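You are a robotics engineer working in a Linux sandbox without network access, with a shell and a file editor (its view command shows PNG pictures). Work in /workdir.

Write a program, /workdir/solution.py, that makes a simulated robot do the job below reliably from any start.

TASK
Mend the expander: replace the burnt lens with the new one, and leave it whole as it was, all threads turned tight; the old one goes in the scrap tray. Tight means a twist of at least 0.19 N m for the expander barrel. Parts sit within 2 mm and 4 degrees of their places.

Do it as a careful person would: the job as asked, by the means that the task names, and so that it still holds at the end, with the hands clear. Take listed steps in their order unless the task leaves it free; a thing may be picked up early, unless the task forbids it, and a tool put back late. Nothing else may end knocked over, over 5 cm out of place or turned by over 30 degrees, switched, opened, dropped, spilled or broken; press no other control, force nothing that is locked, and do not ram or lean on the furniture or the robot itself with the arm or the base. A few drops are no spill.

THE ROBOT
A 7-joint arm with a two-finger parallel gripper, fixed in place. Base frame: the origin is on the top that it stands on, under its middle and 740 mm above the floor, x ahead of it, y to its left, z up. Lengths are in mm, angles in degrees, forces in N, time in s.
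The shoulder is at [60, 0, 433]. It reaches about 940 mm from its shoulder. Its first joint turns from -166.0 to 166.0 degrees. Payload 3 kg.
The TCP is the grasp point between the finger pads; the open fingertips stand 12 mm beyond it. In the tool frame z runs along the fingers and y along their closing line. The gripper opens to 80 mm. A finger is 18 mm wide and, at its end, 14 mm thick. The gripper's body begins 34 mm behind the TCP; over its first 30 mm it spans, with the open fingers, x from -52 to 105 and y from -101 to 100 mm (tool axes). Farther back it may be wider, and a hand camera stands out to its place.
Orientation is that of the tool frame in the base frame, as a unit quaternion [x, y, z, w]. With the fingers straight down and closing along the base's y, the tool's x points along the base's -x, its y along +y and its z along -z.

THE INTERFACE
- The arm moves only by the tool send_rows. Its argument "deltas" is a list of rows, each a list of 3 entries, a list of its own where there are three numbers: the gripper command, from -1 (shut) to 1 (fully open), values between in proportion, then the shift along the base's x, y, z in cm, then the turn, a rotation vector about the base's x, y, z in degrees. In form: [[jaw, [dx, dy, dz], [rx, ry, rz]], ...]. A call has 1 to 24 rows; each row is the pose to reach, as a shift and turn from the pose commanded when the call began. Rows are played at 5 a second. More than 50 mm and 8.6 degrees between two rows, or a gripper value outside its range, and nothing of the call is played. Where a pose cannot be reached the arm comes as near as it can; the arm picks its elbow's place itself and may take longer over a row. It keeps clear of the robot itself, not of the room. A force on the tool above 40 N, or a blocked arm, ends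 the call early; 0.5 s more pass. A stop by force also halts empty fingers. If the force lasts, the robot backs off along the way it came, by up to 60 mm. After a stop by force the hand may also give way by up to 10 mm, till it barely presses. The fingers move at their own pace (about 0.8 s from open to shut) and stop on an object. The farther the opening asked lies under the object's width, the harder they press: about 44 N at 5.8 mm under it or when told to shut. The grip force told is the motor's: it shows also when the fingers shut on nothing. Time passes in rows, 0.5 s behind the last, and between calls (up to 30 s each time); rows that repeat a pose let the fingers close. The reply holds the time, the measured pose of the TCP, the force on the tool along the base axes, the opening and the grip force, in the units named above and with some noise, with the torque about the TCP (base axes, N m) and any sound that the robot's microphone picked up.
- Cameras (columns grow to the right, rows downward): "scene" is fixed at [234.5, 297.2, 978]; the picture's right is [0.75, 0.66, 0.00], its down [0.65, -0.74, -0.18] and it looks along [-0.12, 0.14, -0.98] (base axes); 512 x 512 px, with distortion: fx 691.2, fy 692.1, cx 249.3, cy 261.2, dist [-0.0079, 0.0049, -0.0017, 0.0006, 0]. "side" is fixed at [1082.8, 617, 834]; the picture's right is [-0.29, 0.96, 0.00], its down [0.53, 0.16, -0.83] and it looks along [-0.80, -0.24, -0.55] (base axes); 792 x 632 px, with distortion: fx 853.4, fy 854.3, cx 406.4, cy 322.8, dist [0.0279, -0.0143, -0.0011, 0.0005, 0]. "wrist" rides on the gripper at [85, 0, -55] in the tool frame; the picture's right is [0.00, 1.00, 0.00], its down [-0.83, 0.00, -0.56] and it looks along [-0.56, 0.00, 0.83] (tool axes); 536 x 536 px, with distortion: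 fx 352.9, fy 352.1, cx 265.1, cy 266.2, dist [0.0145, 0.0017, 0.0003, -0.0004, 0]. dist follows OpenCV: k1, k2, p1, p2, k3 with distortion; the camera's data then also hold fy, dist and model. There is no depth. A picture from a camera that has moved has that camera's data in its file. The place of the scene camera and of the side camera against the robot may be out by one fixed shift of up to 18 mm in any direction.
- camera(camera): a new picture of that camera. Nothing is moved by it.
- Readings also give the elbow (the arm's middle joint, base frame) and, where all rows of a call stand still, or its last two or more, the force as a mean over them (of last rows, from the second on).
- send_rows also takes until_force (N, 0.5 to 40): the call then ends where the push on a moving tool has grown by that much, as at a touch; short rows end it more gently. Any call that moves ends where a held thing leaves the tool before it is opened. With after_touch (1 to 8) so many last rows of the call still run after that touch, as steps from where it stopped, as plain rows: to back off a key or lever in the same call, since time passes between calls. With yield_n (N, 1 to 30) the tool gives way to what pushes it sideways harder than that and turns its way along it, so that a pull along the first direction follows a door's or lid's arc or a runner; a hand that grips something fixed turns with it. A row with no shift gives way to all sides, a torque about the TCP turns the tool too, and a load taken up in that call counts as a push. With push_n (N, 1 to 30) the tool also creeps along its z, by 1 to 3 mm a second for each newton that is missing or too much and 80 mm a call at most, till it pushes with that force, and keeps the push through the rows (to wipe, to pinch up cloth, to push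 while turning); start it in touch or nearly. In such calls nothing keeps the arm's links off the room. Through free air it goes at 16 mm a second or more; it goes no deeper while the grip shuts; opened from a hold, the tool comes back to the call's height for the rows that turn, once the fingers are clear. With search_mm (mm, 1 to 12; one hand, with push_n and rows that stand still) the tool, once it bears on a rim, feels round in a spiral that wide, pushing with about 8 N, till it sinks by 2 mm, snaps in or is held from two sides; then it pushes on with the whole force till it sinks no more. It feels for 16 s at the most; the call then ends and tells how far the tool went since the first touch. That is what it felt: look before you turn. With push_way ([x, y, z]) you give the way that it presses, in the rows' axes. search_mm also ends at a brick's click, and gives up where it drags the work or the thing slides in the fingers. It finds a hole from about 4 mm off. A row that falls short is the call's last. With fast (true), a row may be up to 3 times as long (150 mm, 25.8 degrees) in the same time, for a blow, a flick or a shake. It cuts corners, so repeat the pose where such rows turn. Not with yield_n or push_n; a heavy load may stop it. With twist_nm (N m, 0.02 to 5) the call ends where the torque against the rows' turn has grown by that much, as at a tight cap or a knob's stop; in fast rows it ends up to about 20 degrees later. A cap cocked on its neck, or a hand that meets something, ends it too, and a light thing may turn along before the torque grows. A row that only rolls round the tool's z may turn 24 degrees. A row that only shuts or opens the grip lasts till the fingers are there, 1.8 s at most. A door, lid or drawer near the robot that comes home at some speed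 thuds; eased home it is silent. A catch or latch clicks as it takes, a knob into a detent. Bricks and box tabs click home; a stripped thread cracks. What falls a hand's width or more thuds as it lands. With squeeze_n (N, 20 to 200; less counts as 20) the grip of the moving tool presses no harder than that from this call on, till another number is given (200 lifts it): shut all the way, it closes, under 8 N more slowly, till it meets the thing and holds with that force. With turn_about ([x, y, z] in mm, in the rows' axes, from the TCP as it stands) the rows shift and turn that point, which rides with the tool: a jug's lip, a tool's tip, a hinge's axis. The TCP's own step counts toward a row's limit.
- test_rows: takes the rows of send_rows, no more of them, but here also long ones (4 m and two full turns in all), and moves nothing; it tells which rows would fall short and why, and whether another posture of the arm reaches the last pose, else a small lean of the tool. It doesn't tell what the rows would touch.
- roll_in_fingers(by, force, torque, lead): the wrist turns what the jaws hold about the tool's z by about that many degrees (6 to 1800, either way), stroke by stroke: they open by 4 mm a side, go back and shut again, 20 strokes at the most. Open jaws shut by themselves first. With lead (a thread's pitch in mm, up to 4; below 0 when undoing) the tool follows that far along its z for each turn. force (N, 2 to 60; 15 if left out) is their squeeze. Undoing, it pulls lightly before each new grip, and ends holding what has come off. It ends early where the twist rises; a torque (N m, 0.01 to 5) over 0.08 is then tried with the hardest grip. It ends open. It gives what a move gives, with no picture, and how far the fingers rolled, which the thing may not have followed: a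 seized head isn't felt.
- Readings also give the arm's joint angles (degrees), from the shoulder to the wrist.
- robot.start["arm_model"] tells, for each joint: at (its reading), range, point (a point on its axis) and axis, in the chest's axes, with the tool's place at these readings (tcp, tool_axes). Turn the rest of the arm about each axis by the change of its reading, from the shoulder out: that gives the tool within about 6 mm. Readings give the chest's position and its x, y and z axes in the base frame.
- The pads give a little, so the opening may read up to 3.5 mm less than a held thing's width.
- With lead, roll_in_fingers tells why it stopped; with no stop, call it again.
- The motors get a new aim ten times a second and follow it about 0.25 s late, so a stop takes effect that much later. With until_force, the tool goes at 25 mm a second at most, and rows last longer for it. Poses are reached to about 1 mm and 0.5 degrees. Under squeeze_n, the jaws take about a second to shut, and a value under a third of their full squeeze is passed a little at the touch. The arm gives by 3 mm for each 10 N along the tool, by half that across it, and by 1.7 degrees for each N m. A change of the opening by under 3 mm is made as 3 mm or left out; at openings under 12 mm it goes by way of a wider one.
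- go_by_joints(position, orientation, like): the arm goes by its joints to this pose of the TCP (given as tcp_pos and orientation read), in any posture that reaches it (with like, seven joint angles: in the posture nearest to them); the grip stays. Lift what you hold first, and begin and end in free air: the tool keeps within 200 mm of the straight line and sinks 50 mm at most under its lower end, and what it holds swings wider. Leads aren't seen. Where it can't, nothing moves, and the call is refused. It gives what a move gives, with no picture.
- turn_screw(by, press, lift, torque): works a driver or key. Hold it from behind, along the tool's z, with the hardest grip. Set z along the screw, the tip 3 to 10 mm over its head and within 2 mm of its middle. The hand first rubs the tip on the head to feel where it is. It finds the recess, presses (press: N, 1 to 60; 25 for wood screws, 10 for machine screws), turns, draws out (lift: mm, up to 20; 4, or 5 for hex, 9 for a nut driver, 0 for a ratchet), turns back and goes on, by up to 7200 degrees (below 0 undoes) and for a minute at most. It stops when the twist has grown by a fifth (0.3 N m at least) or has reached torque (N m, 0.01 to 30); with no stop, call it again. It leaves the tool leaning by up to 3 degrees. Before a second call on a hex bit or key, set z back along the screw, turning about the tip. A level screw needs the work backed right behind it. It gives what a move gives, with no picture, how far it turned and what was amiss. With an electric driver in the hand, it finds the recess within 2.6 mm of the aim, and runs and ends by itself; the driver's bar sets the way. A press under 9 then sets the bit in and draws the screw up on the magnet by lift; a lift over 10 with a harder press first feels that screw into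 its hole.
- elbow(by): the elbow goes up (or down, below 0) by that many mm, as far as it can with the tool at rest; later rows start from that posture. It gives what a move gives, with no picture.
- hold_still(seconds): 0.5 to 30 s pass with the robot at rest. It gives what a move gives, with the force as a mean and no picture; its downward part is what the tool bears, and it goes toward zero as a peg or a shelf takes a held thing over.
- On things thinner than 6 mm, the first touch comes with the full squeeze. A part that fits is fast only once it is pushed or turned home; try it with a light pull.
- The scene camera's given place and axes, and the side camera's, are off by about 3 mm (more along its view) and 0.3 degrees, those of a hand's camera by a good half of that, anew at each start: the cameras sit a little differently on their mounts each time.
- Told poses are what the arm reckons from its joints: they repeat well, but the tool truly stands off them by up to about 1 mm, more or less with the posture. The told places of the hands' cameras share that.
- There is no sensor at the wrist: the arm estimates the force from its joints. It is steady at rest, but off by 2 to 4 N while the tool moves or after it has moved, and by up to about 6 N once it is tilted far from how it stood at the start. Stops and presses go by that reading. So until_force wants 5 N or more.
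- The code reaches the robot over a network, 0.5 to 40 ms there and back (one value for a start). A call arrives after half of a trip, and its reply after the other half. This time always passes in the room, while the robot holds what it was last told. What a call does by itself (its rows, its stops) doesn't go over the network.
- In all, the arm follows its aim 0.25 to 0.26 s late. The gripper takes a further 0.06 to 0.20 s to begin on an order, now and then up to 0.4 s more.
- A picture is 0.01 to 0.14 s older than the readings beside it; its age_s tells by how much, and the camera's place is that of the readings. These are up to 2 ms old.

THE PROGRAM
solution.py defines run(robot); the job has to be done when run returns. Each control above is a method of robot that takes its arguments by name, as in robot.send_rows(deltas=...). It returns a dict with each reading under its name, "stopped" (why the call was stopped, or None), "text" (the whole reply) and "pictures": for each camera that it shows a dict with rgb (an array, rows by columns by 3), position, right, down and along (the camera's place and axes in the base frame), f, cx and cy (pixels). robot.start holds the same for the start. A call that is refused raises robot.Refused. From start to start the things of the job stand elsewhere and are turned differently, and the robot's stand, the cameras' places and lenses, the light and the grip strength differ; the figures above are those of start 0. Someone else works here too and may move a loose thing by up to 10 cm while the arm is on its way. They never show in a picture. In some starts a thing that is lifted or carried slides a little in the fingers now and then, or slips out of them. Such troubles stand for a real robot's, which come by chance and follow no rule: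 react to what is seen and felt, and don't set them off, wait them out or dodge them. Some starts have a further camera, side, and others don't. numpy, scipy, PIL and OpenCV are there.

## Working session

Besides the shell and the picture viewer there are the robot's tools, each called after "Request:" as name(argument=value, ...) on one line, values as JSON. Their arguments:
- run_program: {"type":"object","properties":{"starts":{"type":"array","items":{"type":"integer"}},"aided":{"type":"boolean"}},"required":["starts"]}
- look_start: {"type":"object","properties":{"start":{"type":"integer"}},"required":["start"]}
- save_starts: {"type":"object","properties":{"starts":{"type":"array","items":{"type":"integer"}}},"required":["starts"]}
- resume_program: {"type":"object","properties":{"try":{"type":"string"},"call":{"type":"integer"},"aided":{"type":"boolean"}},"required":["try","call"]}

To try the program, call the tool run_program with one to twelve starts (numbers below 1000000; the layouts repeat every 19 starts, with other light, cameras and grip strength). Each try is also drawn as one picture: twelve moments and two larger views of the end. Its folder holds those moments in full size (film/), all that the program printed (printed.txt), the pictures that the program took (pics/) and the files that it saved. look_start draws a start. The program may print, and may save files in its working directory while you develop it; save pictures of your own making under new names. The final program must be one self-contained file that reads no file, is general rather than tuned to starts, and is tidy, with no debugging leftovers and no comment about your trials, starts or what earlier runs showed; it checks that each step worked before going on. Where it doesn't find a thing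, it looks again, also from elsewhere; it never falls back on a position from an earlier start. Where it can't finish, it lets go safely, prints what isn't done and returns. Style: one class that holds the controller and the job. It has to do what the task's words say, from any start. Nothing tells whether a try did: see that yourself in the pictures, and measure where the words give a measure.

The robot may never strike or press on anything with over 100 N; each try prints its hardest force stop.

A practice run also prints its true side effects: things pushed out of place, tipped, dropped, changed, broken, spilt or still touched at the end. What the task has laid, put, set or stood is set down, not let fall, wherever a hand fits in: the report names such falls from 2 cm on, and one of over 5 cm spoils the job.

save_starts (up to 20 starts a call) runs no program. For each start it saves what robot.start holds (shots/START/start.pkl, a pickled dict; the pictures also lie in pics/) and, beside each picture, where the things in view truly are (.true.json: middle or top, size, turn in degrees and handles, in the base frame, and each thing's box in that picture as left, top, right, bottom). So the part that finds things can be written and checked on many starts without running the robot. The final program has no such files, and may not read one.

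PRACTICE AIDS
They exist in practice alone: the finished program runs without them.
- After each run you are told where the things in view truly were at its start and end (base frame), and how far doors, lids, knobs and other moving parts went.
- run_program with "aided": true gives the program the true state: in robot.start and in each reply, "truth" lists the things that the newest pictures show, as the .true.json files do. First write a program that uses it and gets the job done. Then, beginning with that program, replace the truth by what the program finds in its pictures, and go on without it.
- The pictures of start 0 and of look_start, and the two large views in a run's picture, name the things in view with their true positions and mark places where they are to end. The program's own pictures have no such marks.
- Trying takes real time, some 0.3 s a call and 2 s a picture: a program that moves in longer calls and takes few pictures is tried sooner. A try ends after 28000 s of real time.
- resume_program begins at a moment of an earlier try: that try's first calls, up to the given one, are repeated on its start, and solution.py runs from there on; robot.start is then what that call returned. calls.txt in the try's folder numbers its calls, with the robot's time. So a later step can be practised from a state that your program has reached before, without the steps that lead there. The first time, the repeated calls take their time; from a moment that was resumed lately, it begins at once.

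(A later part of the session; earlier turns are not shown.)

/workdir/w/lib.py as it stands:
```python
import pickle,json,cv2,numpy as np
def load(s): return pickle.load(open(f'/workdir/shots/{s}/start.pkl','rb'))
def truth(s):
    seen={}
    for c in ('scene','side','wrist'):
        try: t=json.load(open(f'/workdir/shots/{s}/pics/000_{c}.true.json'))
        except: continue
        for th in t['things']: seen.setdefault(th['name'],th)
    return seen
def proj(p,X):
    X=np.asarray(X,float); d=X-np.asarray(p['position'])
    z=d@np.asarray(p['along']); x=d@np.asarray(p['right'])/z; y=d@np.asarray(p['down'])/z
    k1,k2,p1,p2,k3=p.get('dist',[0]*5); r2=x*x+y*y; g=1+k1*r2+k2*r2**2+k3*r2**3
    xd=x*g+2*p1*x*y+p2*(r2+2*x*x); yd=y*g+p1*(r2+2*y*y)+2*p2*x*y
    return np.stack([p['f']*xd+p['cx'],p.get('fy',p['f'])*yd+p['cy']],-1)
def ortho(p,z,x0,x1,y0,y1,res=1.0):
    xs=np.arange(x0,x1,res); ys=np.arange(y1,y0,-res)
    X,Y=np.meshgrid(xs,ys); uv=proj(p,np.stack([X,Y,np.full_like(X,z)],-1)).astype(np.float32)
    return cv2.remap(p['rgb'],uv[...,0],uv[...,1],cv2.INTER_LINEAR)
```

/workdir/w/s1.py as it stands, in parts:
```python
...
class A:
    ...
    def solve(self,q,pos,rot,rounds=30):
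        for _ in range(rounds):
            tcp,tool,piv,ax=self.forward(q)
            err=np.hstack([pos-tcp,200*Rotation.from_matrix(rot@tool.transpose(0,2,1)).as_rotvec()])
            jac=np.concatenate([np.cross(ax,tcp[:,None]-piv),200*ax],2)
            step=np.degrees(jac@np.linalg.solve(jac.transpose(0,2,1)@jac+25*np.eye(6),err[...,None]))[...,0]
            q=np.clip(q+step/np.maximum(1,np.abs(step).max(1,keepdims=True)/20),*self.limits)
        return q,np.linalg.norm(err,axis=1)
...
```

View /workdir/w/a.png

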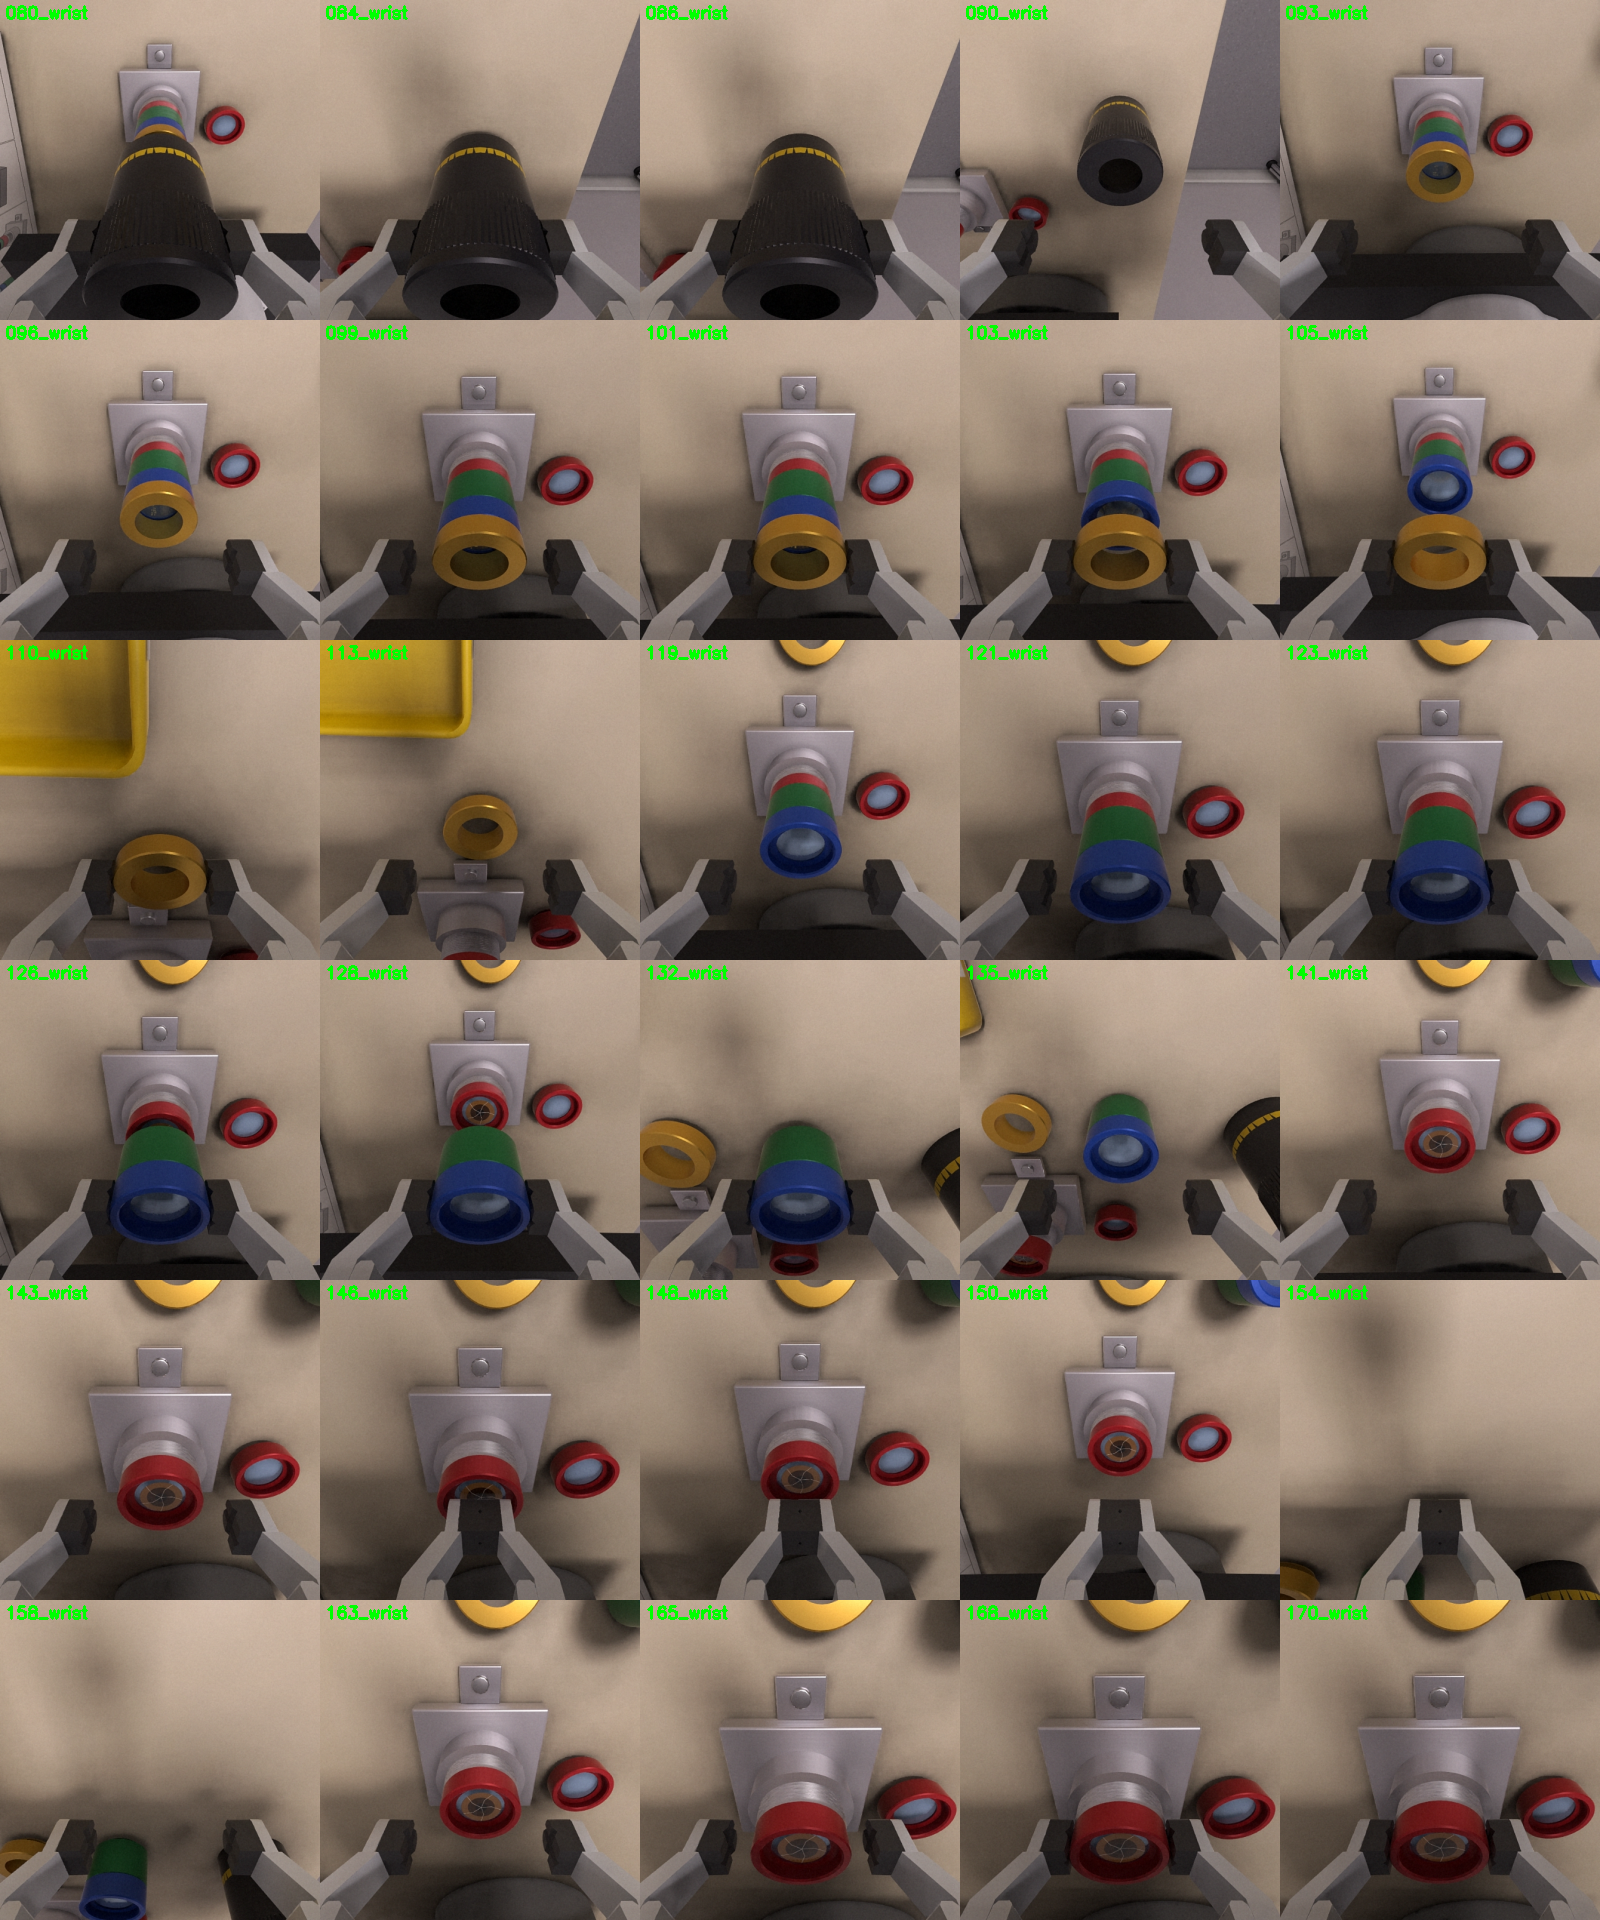

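```bash
cd /workdir; cat > w/c1.py <<'E'
import sys,glob; sys.path.insert(0,'w')
from lib import *
np.set_printoptions(precision=2,suppress=True,linewidth=200)
W=np.exp(2j*np.pi*np.arange(3)/3)
def samp(p,X):
    uv=proj(p,X).astype(np.float32)[None]; return cv2.remap(p['rgb'].astype(np.float32),uv[...,0],uv[...,1],1)[0]
def circ(c,r,z,a=None):
    a=np.linspace(0,6.28,40) if a is None else a
    return np.c_[c[0]+r*np.cos(a),c[1]+r*np.sin(a),np.full(len(a),z)]
def desc(v,tab):
    c=v/tab; l=c.mean(1); ch=c@W/(l+0.08)
    return 'h%4.0f s%.2f l%.2f'%(np.degrees(np.angle(np.median(ch.real)+1j*np.median(ch.imag))),np.median(abs(ch)),np.median(l))
fs=sorted(glob.glob('/workdir/runs/01[456]_start*/log.pkl'),key=lambda f:int(f.split('start')[1].split('/')[0]))
for f in fs:
    L=pickle.load(open(f,'rb')); T={}
    for r in L:
        for t in r.get('truth',[]): T[t['name']]=t
    p=L[1]['pictures']['wrist']
    tab=np.median(np.concatenate([r['pictures']['wrist']['rgb'][40:330,140:400].reshape(-1,3) for r in L[:3]]),0)
    print(f.split('/')[3],tab,'lens',desc(samp(p,circ(T['new lens']['centre'],18,18)),tab),'| barrel',desc(samp(p,circ(T['expander barrel']['centre'],21,107)),tab),'| tray',desc(samp(p,circ(T['exp scrap']['top'],25,4)),tab),'| floor',desc(L[0]['pictures']['wrist']['rgb'][150:200,:10].reshape(-1,3),tab))
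L=pickle.load(open(glob.glob('runs/006*/log.pkl')[0],'rb'))
tab=np.median(pickle.load(open('runs/015_start2/log.pkl','rb'))[1]['pictures']['wrist']['rgb'][40:330,140:400].reshape(-1,3),0)
for i in (4,5):
    p=L[i]['pictures']['wrist']; a=np.linspace(-.8,.8,20)
    print(L[i]['tcp_pos'],[ (n,desc(samp(p,circ((280,47),21,z,a)),tab)) for n,z in (('red',48),('green',66),('blue',85),('gold',97))],desc(samp(p,circ((280,47),17,102)),tab),'silver',desc(samp(p,circ((280,47),36,12,a)),tab))
E
python3 w/c1.py
```

```text
015_start0 [190. 173. 153.] lens h -17 s0.45 l0.95 | barrel h-130 s0.19 l0.38 | tray h  53 s0.70 l0.90 | floor h-130 s0.20 l0.68
015_start1 [177. 155. 146.] lens h -15 s0.57 l0.83 | barrel h-128 s0.21 l0.35 | tray h  52 s0.62 l0.96 | floor h-129 s0.19 l0.65
015_start2 [162. 144. 125.] lens h  -6 s0.96 l0.41 | barrel h-127 s0.20 l0.32 | tray h  51 s0.53 l1.04 | floor h-129 s0.20 l0.66
015_start3 [164. 139. 117.] lens h  -5 s0.95 l0.49 | barrel h-120 s0.17 l0.21 | tray h  53 s0.91 l0.77 | floor h-130 s0.21 l0.66
015_start4 [150. 136. 125.] lens h  -6 s1.03 l0.41 | barrel h-131 s0.19 l0.36 | tray h  52 s0.60 l1.05 | floor h-130 s0.19 l0.62
014_start5 [168. 153. 139.] lens h  -6 s0.83 l0.37 | barrel h-129 s0.17 l0.25 | tray h  53 s0.73 l0.97 | floor h-133 s0.18 l0.67
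015_start6 [126. 115. 104.] lens h  -9 s0.79 l0.52 | barrel h-131 s0.22 l0.29 | tray h  53 s0.80 l0.87 | floor h-132 s0.21 l0.60
015_start7 [148. 133. 124.] lens h  -8 s0.85 l0.50 | barrel h-124 s0.21 l0.20 | tray h  53 s0.78 l0.84 | floor h-128 s0.21 l0.43
015_start8 [168. 147. 131.] lens h -11 s0.68 l0.88 | barrel h-125 s0.19 l0.26 | tray h  52 s0.70 l0.99 | floor h-129 s0.20 l0.69
015_start9 [179. 150. 126.] lens h -15 s0.54 l0.96 | barrel h-125 s0.19 l0.31 | tray h  53 s0.73 l0.92 | floor h-130 s0.21 l0.66
015_start10 [163. 143. 121.] lens h  -8 s0.75 l0.77 | barrel h-124 s0.16 l0.31 | tray h  50 s0.49 l1.09 | floor h-127 s0.17 l0.66
015_start11 [148. 136. 123.] lens h  -6 s1.02 l0.41 | barrel h-125 s0.19 l0.23 | tray h  51 s0.48 l1.09 | floor h-129 s0.20 l0.62
015_start12 [177. 158. 139.] lens h  -5 s0.92 l0.43 | barrel h-128 s0.18 l0.39 | tray h  52 s0.57 l0.99 | floor h-125 s0.14 l0.86
016_start13 [171. 147. 130.] lens h -11 s0.68 l0.79 | barrel h-126 s0.19 l0.25 | tray h  53 s0.89 l0.75 | floor h-130 s0.20 l0.62
016_start14 [185. 160. 135.] lens h -14 s0.52 l0.96 | barrel h-126 s0.19 l0.34 | tray h  52 s0.76 l0.97 | floor h-130 s0.18 l0.59
016_start15 [138. 125. 112.] lens h -14 s0.60 l0.91 | barrel h-129 s0.22 l0.26 | tray h  53 s0.79 l0.90 | floor h-131 s0.22 l0.60
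016_start16 [173. 153. 131.] lens h -20 s0.38 l0.96 | barrel h-128 s0.18 l0.35 | tray h  52 s0.67 l0.96 | floor h-130 s0.18 l0.63
016_start17 [155. 143. 129.] lens h  -6 s1.00 l0.35 | barrel h-130 s0.21 l0.26 | tray h  52 s0.51 l1.07 | floor h-131 s0.21 l0.58
016_start18 [195. 168. 148.] lens h  -6 s1.02 l0.47 | barrel h-123 s0.17 l0.22 | tray h  54 s0.89 l0.85 | floor h-129 s0.17 l0.51
016_start19 [160. 142. 120.] lens h -21 s0.39 l1.15 | barrel h-130 s0.22 l0.50 | tray h  53 s0.63 l0.99 | floor h-131 s0.21 l0.80
016_start21 [137. 121. 111.] lens h  -6 s1.02 l0.38 | barrel h-125 s0.21 l0.24 | tray h  53 s0.65 l0.93 | floor h-130 s0.21 l0.56
016_start24 [165. 143. 122.] lens h  -5 s1.11 l0.38 | barrel h-126 s0.20 l0.33 | tray h  52 s0.58 l0.98 | floor h-129 s0.21 l0.66
016_start34 [159. 138. 117.] lens h -12 s0.61 l0.81 | barrel h-123 s0.19 l0.24 | tray h  53 s0.80 l0.88 | floor h-129 s0.20 l0.59Traceback (most recent call last):
  File "/workdir/w/c1.py", line 25, in <module>
    print(L[i]['tcp_pos'],[ (n,desc(samp(p,circ((280,47),21,z,a)),tab)) for n,z in (('red',48),('green',66),('blue',85),('gold',97))],desc(samp(p,circ((280,47),17,102)),tab),'silver',desc(samp(p,circ((280,47),36,12,a)),tab))
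          ~~~~^^^^^^^^^^^
KeyError: 'tcp_pos'
```

```bash
cd /workdir; sed -i "s/print(L\[i\]\['tcp_pos'\],/print(/" w/c1.py; python3 w/c1.py | tail -2; python3 - <<'E'
import pickle,glob
L=pickle.load(open(glob.glob('/workdir/runs/006*/log.pkl')[0],'rb'))
print(L[4].keys(), L[4]['text'][:300]); print(L[4]['truth'])
E
grep -n "stop" runs/008*/printed.txt | head -5; grep -n "tried\|search\|first touch" runs/00[789]*/printed.txt | head
```

```text
[('red', 'h -10 s0.69 l0.57'), ('green', 'h 149 s0.47 l0.45'), ('blue', 'h-130 s0.98 l0.54'), ('gold', 'h  40 s0.74 l0.63')] h  43 s0.68 l0.54 silver h-129 s0.21 l1.14
[('red', 'h  -7 s0.79 l0.45'), ('green', 'h 146 s0.54 l0.35'), ('blue', 'h-131 s0.99 l0.45'), ('gold', 'h  41 s0.79 l0.54')] h  42 s0.63 l0.46 silver h-129 s0.21 l0.99
dict_keys(['stopped', 'text', 'taken', 'truth', 'pictures']) taken
[{'name': 'new lens', 'centre': [262.0, -25.0, 9.0], 'size': [42.0, 42.0, 18.0], 'yaw': 94.0, 'tilt': 0, 'foot_top_z': [0.0, 18.0]}, {'name': 'spacer tube', 'centre': [280.0, 47.0, 65.0], 'size': [42.0, 42.0, 29.0], 'yaw': 0.0, 'tilt': 0, 'foot_top_z': [50.0, 79.0]}, {'name': 'output lens', 'centre': [280.0, 47.0, 83.0], 'size': [42.0, 42.0, 18.0], 'yaw': 0.0, 'tilt': 0, 'foot_top_z': [74.0, 92.0]}, {'name': 'pressure ring', 'centre': [280.0, 47.0, 95.0], 'size': [42.0, 42.0, 15.0], 'yaw': 0.0, 'tilt': 0, 'foot_top_z': [87.0, 102.0]}, {'name': 'expander barrel', 'centre': [371.0, -130.0, 39.0], 'size': [54.0, 54.0, 77.0], 'yaw': 90.0, 'tilt': 0, 'foot_top_z': [0.0, 77.0]}, {'name': 'burnt lens', 'centre': [280.0, 47.0, 46.0], 'size': [42.0, 42.0, 18.0], 'yaw': 0.0, 'tilt': 0, 'foot_top_z': [37.0, 55.0]}, {'name': 'exp scrap', 'top': [495.0, 92.0, 4.0], 'size': [104.0, 94.0], 'yaw': -2.0}, {'name': 'scrap tray', 'centre': [495.0, 92.0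, 13.0], 'size': [110.0, 100.0, 25.0], 'yaw': -2.0, 'tilt': 0, 'foot_top_z': [0.0, 25.0]}, {'name': 'expander leaflet', 'centre': [165.0, 327.0, 133.0], 'size': [420.0, 193.0, 265.0], 'yaw': -12.0, 'tilt': 0, 'foot_top_z': [0.0, 265.0]}, {'name': 'slotted post', 'centre': [635.0, 157.0, 55.0], 'size': [30.0, 30.0, 110.0], 'yaw': -2.0, 'tilt': 0, 'foot_top_z': [0.0, 110.0]}, {'name': 'guard roof', 'centre': [670.0, 12.0, 16.0], 'size': [158.0, 158.0, 31.0], 'yaw': 0.0, 'tilt': 0, 'foot_top_z': [0.0, 31.0]}]
4:touch t 178.1 p [280.3, 47.2, 59.0] yaw -0.1 z [0.004, 0.002, -1.0] F [-1.4, -0.7, -0.2] T [0.05, -0.04, -0.03] w 41.0 21.4 q [-25, 33, 16, 155, -132, 12, -58] stopped in row 8: the force on the tool changed by as much as was aske
9:touch t 184.1 p [282.8, 47.4, 60.5] yaw -0.1 z [0.004, 0.002, -1.0] F [-0.4, -0.1, -0.1] T [0.04, 0.09, -0.15] w 41.0 21.3 q [-25, 33, 16, 155, -131, 11, -59] stopped in row 3: the force on the tool changed by as much as was aske
14:touch t 190.2 p [279.5, 47.6, 58.3] yaw 0.5 z [-0.002, -0.002, -1.0] F [-0.6, -0.5, -0.8] T [0.09, 0.05, -0.03] w 41.0 21.8 q [-25, 33, 16, 155, -132, 12, -59] stopped in row 5: the force on the tool changed by as much as was aske
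19:touch t 196.1 p [281.5, 47.4, 60.4] yaw -0.1 z [-0.002, 0.0, -1.0] F [-0.9, 0.8, -0.8] T [-0.08, 0.0, -0.06] w 41.0 21.2 q [-25, 33, 16, 155, -131, 11, -59] stopped in row 2: the force on the tool changed by as much as was aske
20:press t 203.3 p [279.5, 47.6, 55.7] yaw 0.7 z [0.0, -0.006, -1.0] F [-0.7, -2.2, -1.7] T [0.07, 0.08, -0.12] w 41.0 26.2 q [-25, 34, 16, 155, -132, 12, -58] stopped in row 4: it sank and bears again, or is held from two sides; 
runs/008_start2/printed.txt:17:== 1.7 0 search
runs/008_start2/printed.txt:21:     ['the tool went since the first touch: [-2.2, 0.3, -4.5]']
runs/008_start2/printed.txt:23:== -3.2 0 search
runs/008_start2/printed.txt:27:     ['the tool went since the first touch: [0.9, -1.0, -3.6]']
runs/008_start2/printed.txt:29:== -0.8 2.5 search
runs/008_start2/printed.txt:33:     ['the tool went since the first touch: [0.6, -2.0, -3.8]']
runs/008_start2/printed.txt:58:     ['the tool went since the first touch: [0.6, 1.8, -2.5]']
```

```bash
mkdir -p /workdir/w/p; cd /workdir; cat > w/p/0head.py <<'E'
"""Replace the burnt lens of the beam expander and screw its barrel tight again.

Lengths are in mm and angles in degrees. A load is a tuple of parts that stand on one another,
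lowest first; its place is the middle of its foot. The hand's yaw is the heading of its camera side.
"""
import cv2
import numpy as np
from scipy.spatial.transform import Rotation

# seat: height of the foot in the expander; grip: height of the TCP over the foot
PARTS = {
    "burnt lens": dict(colour="red", radius=21, height=18, seat=37, grip=18.7),
    "new lens": dict(colour="red", radius=21, height=18, seat=37, grip=18.7),
    "spacer": dict(colour="green", radius=21, height=29, seat=50, grip=26),
    "output lens": dict(colour="blue", radius=21, height=18, seat=74, grip=18.7),
    "pressure ring": dict(colour="gold", radius=21, height=15, seat=87, grip=18.7),
    "barrel": dict(colour="black", radius=27, height=77.5, seat=30, grip=57.5),
}
BURNT, NEW, BARREL = ("burnt lens",), ("new lens",), ("barrel",)
PILE = ("spacer", "output lens", "pressure ring")
SPIGOT = 5
TRAY_SIDES, TRAY_RIM, TRAY_FLOOR = (100, 110), 25, 4
# hue, and the saturations at which the likeness begins and is full, with the table as white
COLOURS = {"red": (-10, 0.1, 0.5), "green": (148, 0.1, 0.35), "blue": (-130, 0.4, 0.75),
           "gold": (41, 0.15, 0.5), "yellow": (52, 0.15, 0.4)}
CELL, MAP_REACH = 2.0, 700


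class ExpanderRepair:
E
cat > w/p/1geo.py <<'E'
    # ---- geometry ----

    @staticmethod
    def heading(angle):
        angle = np.radians(angle)
        return np.stack([np.cos(angle), np.sin(angle)], -1)

    @staticmethod
    def upright(yaw, lean=0.0):
        return Rotation.from_euler("ZXY", [yaw, 180, lean], degrees=True).as_matrix()

    @staticmethod
    def wrap(angle):
        return (angle + 180) % 360 - 180

    @staticmethod
    def sections(load):
        """Colour, radius, lower and upper height of each part's body over the load's foot."""
        foot = PARTS[load[0]]["seat"]
        return [(part["colour"], part["radius"], part["seat"] - foot + SPIGOT * (part["colour"] != "black"),
                 part["seat"] - foot + part["height"]) for part in map(PARTS.get, load)]

    def height(self, load):
        return self.sections(load)[-1][3]

    def polar(self, place):
        x, y = np.moveaxis(np.asarray(place)[..., :2] - self.shoulder, -1, 0)
        return np.hypot(x, y), np.degrees(np.arctan2(y, x))

E
cat > w/p/2see.py <<'E'
    # ---- seeing ----

    def tinted(self, picture):
        """The picture with its brightness and colours reckoned against the table's."""
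        colour = cv2.GaussianBlur(picture["rgb"].astype(np.float32), (0, 0), 0.8) / self.table_colour
        colour /= np.percentile(colour.mean(2), 70)
        light = colour.mean(2)
        chroma = colour @ np.exp(2j * np.pi * np.arange(3) / 3) / (light + 0.08)
        maps = {"black": np.log(0.85 / (light + 0.02)) / 1.2}
        for name, (hue, low, full) in COLOURS.items():
            turned = chroma * np.exp(-1j * np.radians(hue))
            maps[name] = (turned.real - abs(turned.imag) - low) / (full - low)
        maps = {name: np.clip(value, 0, 1).astype(np.float32) for name, value in maps.items()}
        return dict(picture, light=light, chroma=chroma, **maps)

    def project(self, view, points, mount=0.0):
        """Pixels of points; mount is a further shift of the camera along its own axes."""
        axes = np.array([view["right"], view["down"], view["along"]])
        x, y, z = np.moveaxis((points - view["position"]) @ axes.T - self.mount - mount, -1, 0)
        z = np.maximum(z, 1)
        x, y = np.clip(x / z, -2, 2), np.clip(y / z, -2, 2)
        k1, k2, p1, p2, k3 = view.get("dist", [0] * 5)
        r2 = x * x + y * y
        gain = 1 + r2 * (k1 + r2 * (k2 + r2 * k3))
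        return np.stack([
            view["cx"] + view["f"] * (x * gain + 2 * p1 * x * y + p2 * (r2 + 2 * x * x)),
            view["cy"] + view.get("fy", view["f"]) * (y * gain + 2 * p2 * x * y + p1 * (r2 + 2 * y * y))], -1)

    @staticmethod
    def sample(image, pixels, outside=0.0):
        return cv2.remap(image.astype(np.float32), pixels.astype(np.float32), None, cv2.INTER_LINEAR,
                         borderValue=outside)

    def plan(self, view, image, z):
        """The image as it falls on the level z, in the cells of the map."""
        return self.sample(image, self.project(view, np.dstack([self.cells, np.full(self.cells.shape[:2], z)])))

    def fit(self, views, load, place, freedom):
        """Fit the load's outline to its colour edges.

        The unknowns are its place (3), its tilt (2) and the camera's mount (3); freedom tells how
        far each may stray. Returns them, and for each part the share of its outline that was seen.
        """
        ways, rim = self.heading(np.arange(0, 360, 5)), np.c_[self.heading(np.arange(0, 360, 3)), np.zeros(120)]
        sections, first = self.sections(load), np.r_[place, np.zeros(8 - len(place))]

        def outline(guess):
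            tilt = Rotation.from_rotvec([*guess[3:5], 0], degrees=True).as_matrix()
            return np.array([[self.project(
                view, guess[:3] + np.vstack([radius * rim + [0, 0, low], radius * rim + [0, 0, high]]) @ tilt.T,
                guess[5:]) for _, radius, low, high in sections] for view in views])

        def extents(guess):
            return (outline(guess) @ ways.T).max(2).ravel()

        guess, free = first.copy(), np.flatnonzero(freedom)
        stiffness = np.diag(1.0 / np.square(freedom)[free])
        for reach in (10, 6, 3, 3):
            points = outline(guess)
            outermost = (points @ ways.T).argmax(2)
            shown = outermost < len(rim)
            shown[:, -1] = True
            steps = np.arange(-reach - 1.5, reach + 1.6, 0.5)
            lines = np.take_along_axis(points, outermost[..., None], 2)[..., None, :] + ways[:, None] * steps[:, None]
            profiles = np.array([[self.sample(view[section[0]], line, np.nan)
                                  for section, line in zip(sections, across)] for view, across in zip(views, lines)])
            falls = np.nan_to_num(profiles[..., :-6] - profiles[..., 6:]).reshape(-1, len(steps) - 6)
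            peak = np.maximum(falls - 0.7 * falls.max(1, keepdims=True), 0)
            peak *= abs(steps[3:-3] - steps[3:-3][falls.argmax(1), None]) < 2.5
            edges = extents(guess) + peak @ steps[3:-3] / (peak.sum(1) + 1e-9)
            sharp = np.clip(falls.max(1) / 0.1 - 1, 0, 1) * shown.ravel()
            for _ in range(3):
                misses = edges - extents(guess)
                slopes = np.array([(extents(guess + 0.1 * np.eye(8)[k]) - edges + misses) / 0.1 for k in free])
                weighted = slopes * sharp / (1 + (3 * misses / reach) ** 2)
                guess[free] += np.linalg.solve(weighted @ slopes.T + stiffness,
                                               weighted @ misses - stiffness @ (guess - first)[free])
        hits = (sharp * (abs(edges - extents(guess)) < 1.5)).reshape(shown.shape)
        return guess, hits.sum((0, 2)) / shown.sum((0, 2))

    def spot(self, view, load, foot):
        """Places where the view shows the load standing upright on the level foot."""
        colour, radius, _, top = self.sections(load)[-1]
        out = np.hypot(*np.mgrid[-20:21, -20:21]) * CELL
        face, around = abs(out - radius + 4) < 3, abs(out - radius - 6) < 3
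        scores = cv2.filter2D(self.plan(view, view[colour], foot + top), -1,
                              face / face.sum() - around / around.sum())
        peaks = (scores > 0.2) & (scores == cv2.dilate(scores, np.ones((15, 15), np.uint8)))
        places = []
        for cell in self.cells[peaks][np.argsort(-scores[peaks])[:6]]:
            guess, seen = self.fit([view], load, [*cell, foot], [20, 20, 0, 0, 0, 0, 0, 0])
            self.trace.append((guess[:3], seen, scores[peaks].max()))
            if seen[-1] > 0.6 and seen.min() > 0.3:
                places.append(guess[:3])
        return places

    def spot_tray(self, view):
        """The tray's middle and the heading of its sides, if the view shows it whole."""
        yellow = (self.plan(view, view["yellow"], TRAY_RIM) > 0.5).astype(np.uint8)
        yellow = cv2.morphologyEx(yellow, cv2.MORPH_OPEN, np.ones((3, 3), np.uint8))
        for contour in cv2.findContours(yellow, cv2.RETR_EXTERNAL, cv2.CHAIN_APPROX_SIMPLE)[0]:
            middle, sides, turn = cv2.minAreaRect(self.cells[contour[:, 0, 1], contour[:, 0, 0]].astype(np.float32))
            filled = cv2.contourArea(contour) * CELL ** 2 > 0.7 * np.prod(sides)
            if filled and np.all(abs(np.sort(sides) - TRAY_SIDES - 4) < 14):
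                return np.r_[middle, turn]
        return None

    def bare_table(self, view):
        """The cells where the view shows nothing but table."""
        chroma = cv2.GaussianBlur(np.dstack([view["chroma"].real, view["chroma"].imag]), (0, 0), 2)
        light = cv2.GaussianBlur(np.log(view["light"] + 0.05), (0, 0), 1)
        plain = cv2.morphologyEx(light, cv2.MORPH_GRADIENT, np.ones((3, 3), np.uint8)) < 0.07
        bare = self.plan(view, plain & (np.hypot(*chroma.T).T < 0.09) & (view["light"] > 0.4), 0) > 0.9
        return cv2.morphologyEx(bare.astype(np.uint8), cv2.MORPH_OPEN,
                                cv2.getStructuringElement(cv2.MORPH_ELLIPSE, (15, 15))) > 0

E
cat > w/t1.py <<'E'
import sys,glob,time; sys.path.insert(0,'w')
from lib import *
exec(''.join(open(f'/workdir/w/p/{n}.py').read() for n in ('0head','1geo','2see')))
np.set_printoptions(precision=2,suppress=True,linewidth=200)
fs=sorted(glob.glob('/workdir/runs/01[456]_start*/log.pkl'),key=lambda f:int(f.split('start')[1].split('/')[0]))
ims=[]
for f in fs:
    L=pickle.load(open(f,'rb')); T={}
    for r in L:
        for t in r.get('truth',[]): T[t['name']]=t
    e=ExpanderRepair(); e.shoulder=np.array([60,0.]); e.mount=np.zeros(3); e.trace=[]
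    ax=np.arange(-MAP_REACH,MAP_REACH,CELL); e.cells=np.dstack(np.meshgrid(ax,ax))+e.shoulder
    ps=[r['pictures']['wrist'] for r in L[:3]]
    e.table_colour=np.median(np.concatenate([p['rgb'][40:330,140:400].reshape(-1,3) for p in ps]),0).astype(np.float32)
    t0=time.time(); vs=[e.tinted(p) for p in ps]
    out=[]
    for load,foot,nm in ((BARREL,30,'expander barrel'),(NEW,0,'new lens')):
        s=''
        for v in vs:
            e.trace=[]; e.spot(v,load,foot); c=np.array(T[nm]['centre'][:2])
            good=[t for t in e.trace if np.linalg.norm(t[0][:2]-c)<8]; bad=[t[1][-1] for t in e.trace if np.linalg.norm(t[0][:2]-c)>=8]
            s+=(' %4.1f %4.1f q%.2f'%(*(good[0][0][:2]-c),good[0][1][-1]) if good else '       none     ')+' b%.2f'%max(bad+[0])
        out.append(s)
    tr=[e.spot_tray(v) for v in vs]
    print(f.split('start')[1][:2],'|'.join(out),[None if t is None else round(np.linalg.norm(t[:2]-T['exp scrap']['top'][:2])) for t in tr],'%.1f'%(time.time()-t0))
    bare=np.any([e.bare_table(v) for v in vs],0)
    o=np.dstack([e.plan(vs[1],ps[1]['rgb'][...,k],0) for k in (2,1,0)]).astype(np.uint8); o[~bare]=o[~bare]//2+np.array([100,0,0],np.uint8)
    c=((np.array(T['expander barrel']['centre'][:2])-e.shoulder)*1.15+MAP_REACH)/CELL; c=c.astype(int)
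    o=cv2.copyMakeBorder(o,200,200,200,200,0)[c[1]+40:c[1]+360,c[0]+40:c[0]+360][::-1].copy()
    cv2.putText(o,f.split('start')[1][:2],(5,18),0,0.55,(0,255,0),2); ims.append(o)
while len(ims)%5: ims.append(np.zeros_like(ims[0]))
cv2.imwrite('w/a.png',np.vstack([np.hstack(ims[i:i+5]) for i in range(0,len(ims),5)]))
E
python3 w/t1.py
```

```text
0/  -0.2 -0.6 q0.72 b0.33 -0.4 -0.2 q1.00 b0.40       none      b0.31| -0.7 -0.5 q1.00 b0.43 -1.5 -0.4 q1.00 b0.43  0.9 -0.6 q0.93 b0.00 [3, 1, 3] 2.1
1/  -4.6 -0.2 q0.66 b0.42 -2.1 -1.0 q0.68 b0.44 -0.5 -1.8 q0.61 b0.42| -2.9  1.2 q1.00 b0.00 -2.6 -0.4 q1.00 b0.00 -2.1 -1.6 q1.00 b0.36 [7, 3, 2] 1.6
2/  -2.2 -0.0 q0.70 b0.26 -2.2 -1.2 q0.63 b0.32 -1.8 -3.0 q0.69 b0.29| -4.0 -0.7 q1.00 b0.64 -3.9 -2.8 q1.00 b0.49 -2.3 -3.7 q0.17 b0.42 [3, 3, 5] 1.8
3/  -3.6  1.7 q0.57 b0.26 -2.0  0.5 q0.83 b0.28 -2.2 -1.1 q0.67 b0.32| -3.7  0.5 q1.00 b0.42 -3.9 -0.4 q1.00 b0.53 -3.6 -2.5 q1.00 b0.47 [4, 3, 3] 1.5
4/  -1.6  0.2 q0.74 b0.35 -1.0 -0.7 q0.86 b0.39 -0.2 -1.7 q0.74 b0.35| -1.0  1.1 q1.00 b0.00 -1.2 -0.0 q1.00 b0.00 -1.0 -0.8 q1.00 b0.46 [4, 2, 2] 1.4
5/   2.4 -1.9 q0.66 b0.24  2.4 -1.2 q0.68 b0.32  1.6 -0.5 q0.75 b0.29|  1.4 -1.9 q0.75 b0.42  1.1 -0.3 q1.00 b0.44  1.1  0.3 q1.00 b0.44 [2, 2, 1] 1.5
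6/   3.3  0.0 q0.76 b0.33  3.1  1.8 q0.89 b0.31  1.3  2.2 q0.64 b0.37|  3.1  0.2 q1.00 b0.00  2.0  2.0 q1.00 b0.00  0.1  2.8 q1.00 b0.36 [3, 4, 4] 1.5
7/   0.7 -0.8 q0.55 b0.35  2.3 -0.8 q0.91 b0.35  2.0  0.6 q0.75 b0.45|  1.2 -1.3 q1.00 b0.00  1.0 -0.7 q1.00 b0.53  0.5 -0.3 q1.00 b0.39 [5, 2, 0] 1.5
8/   2.0 -0.7 q0.65 b0.38  1.2 -0.5 q0.68 b0.48 -0.6 -1.6 q0.81 b0.43| -0.5 -1.2 q1.00 b0.00 -1.0 -1.3 q1.00 b0.43 -1.3 -2.0 q1.00 b0.49 [4, 3, 4] 1.5
9/   0.5  2.2 q0.68 b0.40 -1.3  2.5 q0.68 b0.39       none      b0.42| -1.0  2.8 q1.00 b0.54 -2.5  1.9 q1.00 b0.39 -3.0  1.1 q1.00 b0.50 [0, 2, 5] 1.5
10  -1.1 -0.4 q0.65 b0.39 -1.2  0.0 q0.65 b0.37       none      b0.38| -2.2 -0.2 q1.00 b0.47 -1.8 -1.3 q1.00 b0.36 -0.8 -1.4 q0.97 b0.36 [4, 4, None] 1.5
11  -0.8  0.2 q0.69 b0.29 -0.5  0.2 q0.64 b0.40  0.0  0.0 q0.65 b0.33|  0.6 -0.3 q1.00 b0.00  0.4 -0.4 q1.00 b0.00 -0.1 -0.5 q1.00 b0.39 [2, 1, 2] 1.5
12  -0.9 -1.6 q0.77 b0.29 -0.4 -2.8 q1.00 b0.34  1.4 -2.0 q0.77 b0.41| -2.6 -2.0 q1.00 b0.00 -1.2 -3.1 q1.00 b0.00  0.8 -3.2 q1.00 b0.49 [6, 5, 4] 1.4
13   0.9 -2.2 q0.72 b0.36  1.7 -0.5 q0.68 b0.40  1.6  0.7 q0.75 b0.30| -0.0 -0.3 q1.00 b0.62  0.4  0.4 q1.00 b0.43  0.8  0.5 q1.00 b0.53 [4, 1, 1] 1.5
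14   2.0  2.8 q0.80 b0.27  1.4  2.8 q0.89 b0.41  0.0  2.5 q0.76 b0.33|  2.4  1.3 q1.00 b0.00  2.1  1.7 q1.00 b0.00 -0.2  2.1 q1.00 b0.49 [3, 3, 3] 1.5
15  -0.8  0.8 q0.81 b0.33 -0.6  1.3 q0.68 b0.36 -0.2  2.8 q0.75 b0.35| -0.5  2.6 q1.00 b0.64  0.2  2.1 q1.00 b0.50  0.7  3.8 q1.00 b0.46 [1, 3, 4] 1.6
16   0.2 -2.7 q0.73 b0.39  3.1 -2.8 q0.82 b0.40  4.5 -1.8 q0.80 b0.40|  2.2 -2.3 q1.00 b0.00  3.9 -1.7 q1.00 b0.00  4.4 -1.0 q1.00 b0.53 [2, 2, 4] 1.7
17  -3.1  2.8 q0.74 b0.25 -2.5  1.4 q0.67 b0.38 -2.7  0.1 q0.67 b0.38| -1.9  2.9 q0.81 b0.00 -1.6  1.3 q1.00 b0.00 -2.1  0.1 q1.00 b0.32 [6, 3, 2] 1.8
18        none      b0.32  0.9 -0.4 q0.94 b0.33 -0.0  0.5 q0.69 b0.42| -0.9 -0.4 q1.00 b0.00 -1.1 -0.2 q1.00 b0.56 -1.2  0.5 q1.00 b0.49 [7, 4, 1] 1.5
19  -1.8  0.7 q0.62 b0.33 -2.1 -0.1 q0.54 b0.33       none      b0.33| -3.0  1.1 q1.00 b0.39 -3.4 -0.0 q1.00 b0.00 -3.1 -1.0 q0.92 b0.00 [2, 4, 7] 1.5
21   2.1 -4.6 q0.68 b0.41  3.0 -1.9 q0.65 b0.43  2.8 -0.5 q0.64 b0.50|  0.3 -3.1 q1.00 b0.38  0.5 -1.8 q1.00 b0.47  1.2 -0.6 q0.68 b0.26 [7, 2, 2] 1.7
24   1.5 -0.6 q0.73 b0.36 -0.3  0.2 q0.71 b0.43       none      b0.38| -0.1  0.3 q1.00 b0.46 -1.1  0.6 q1.00 b0.41 -1.6  0.2 q1.00 b0.43 [1, 4, 7] 1.7
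34   1.9 -3.4 q0.69 b0.36  1.9 -1.7 q0.65 b0.42  1.7  0.4 q0.71 b0.39| -1.0 -3.2 q1.00 b0.49 -0.4 -2.8 q1.00 b0.51  0.7 -0.8 q1.00 b0.38 [6, 3, 2] 1.7
```

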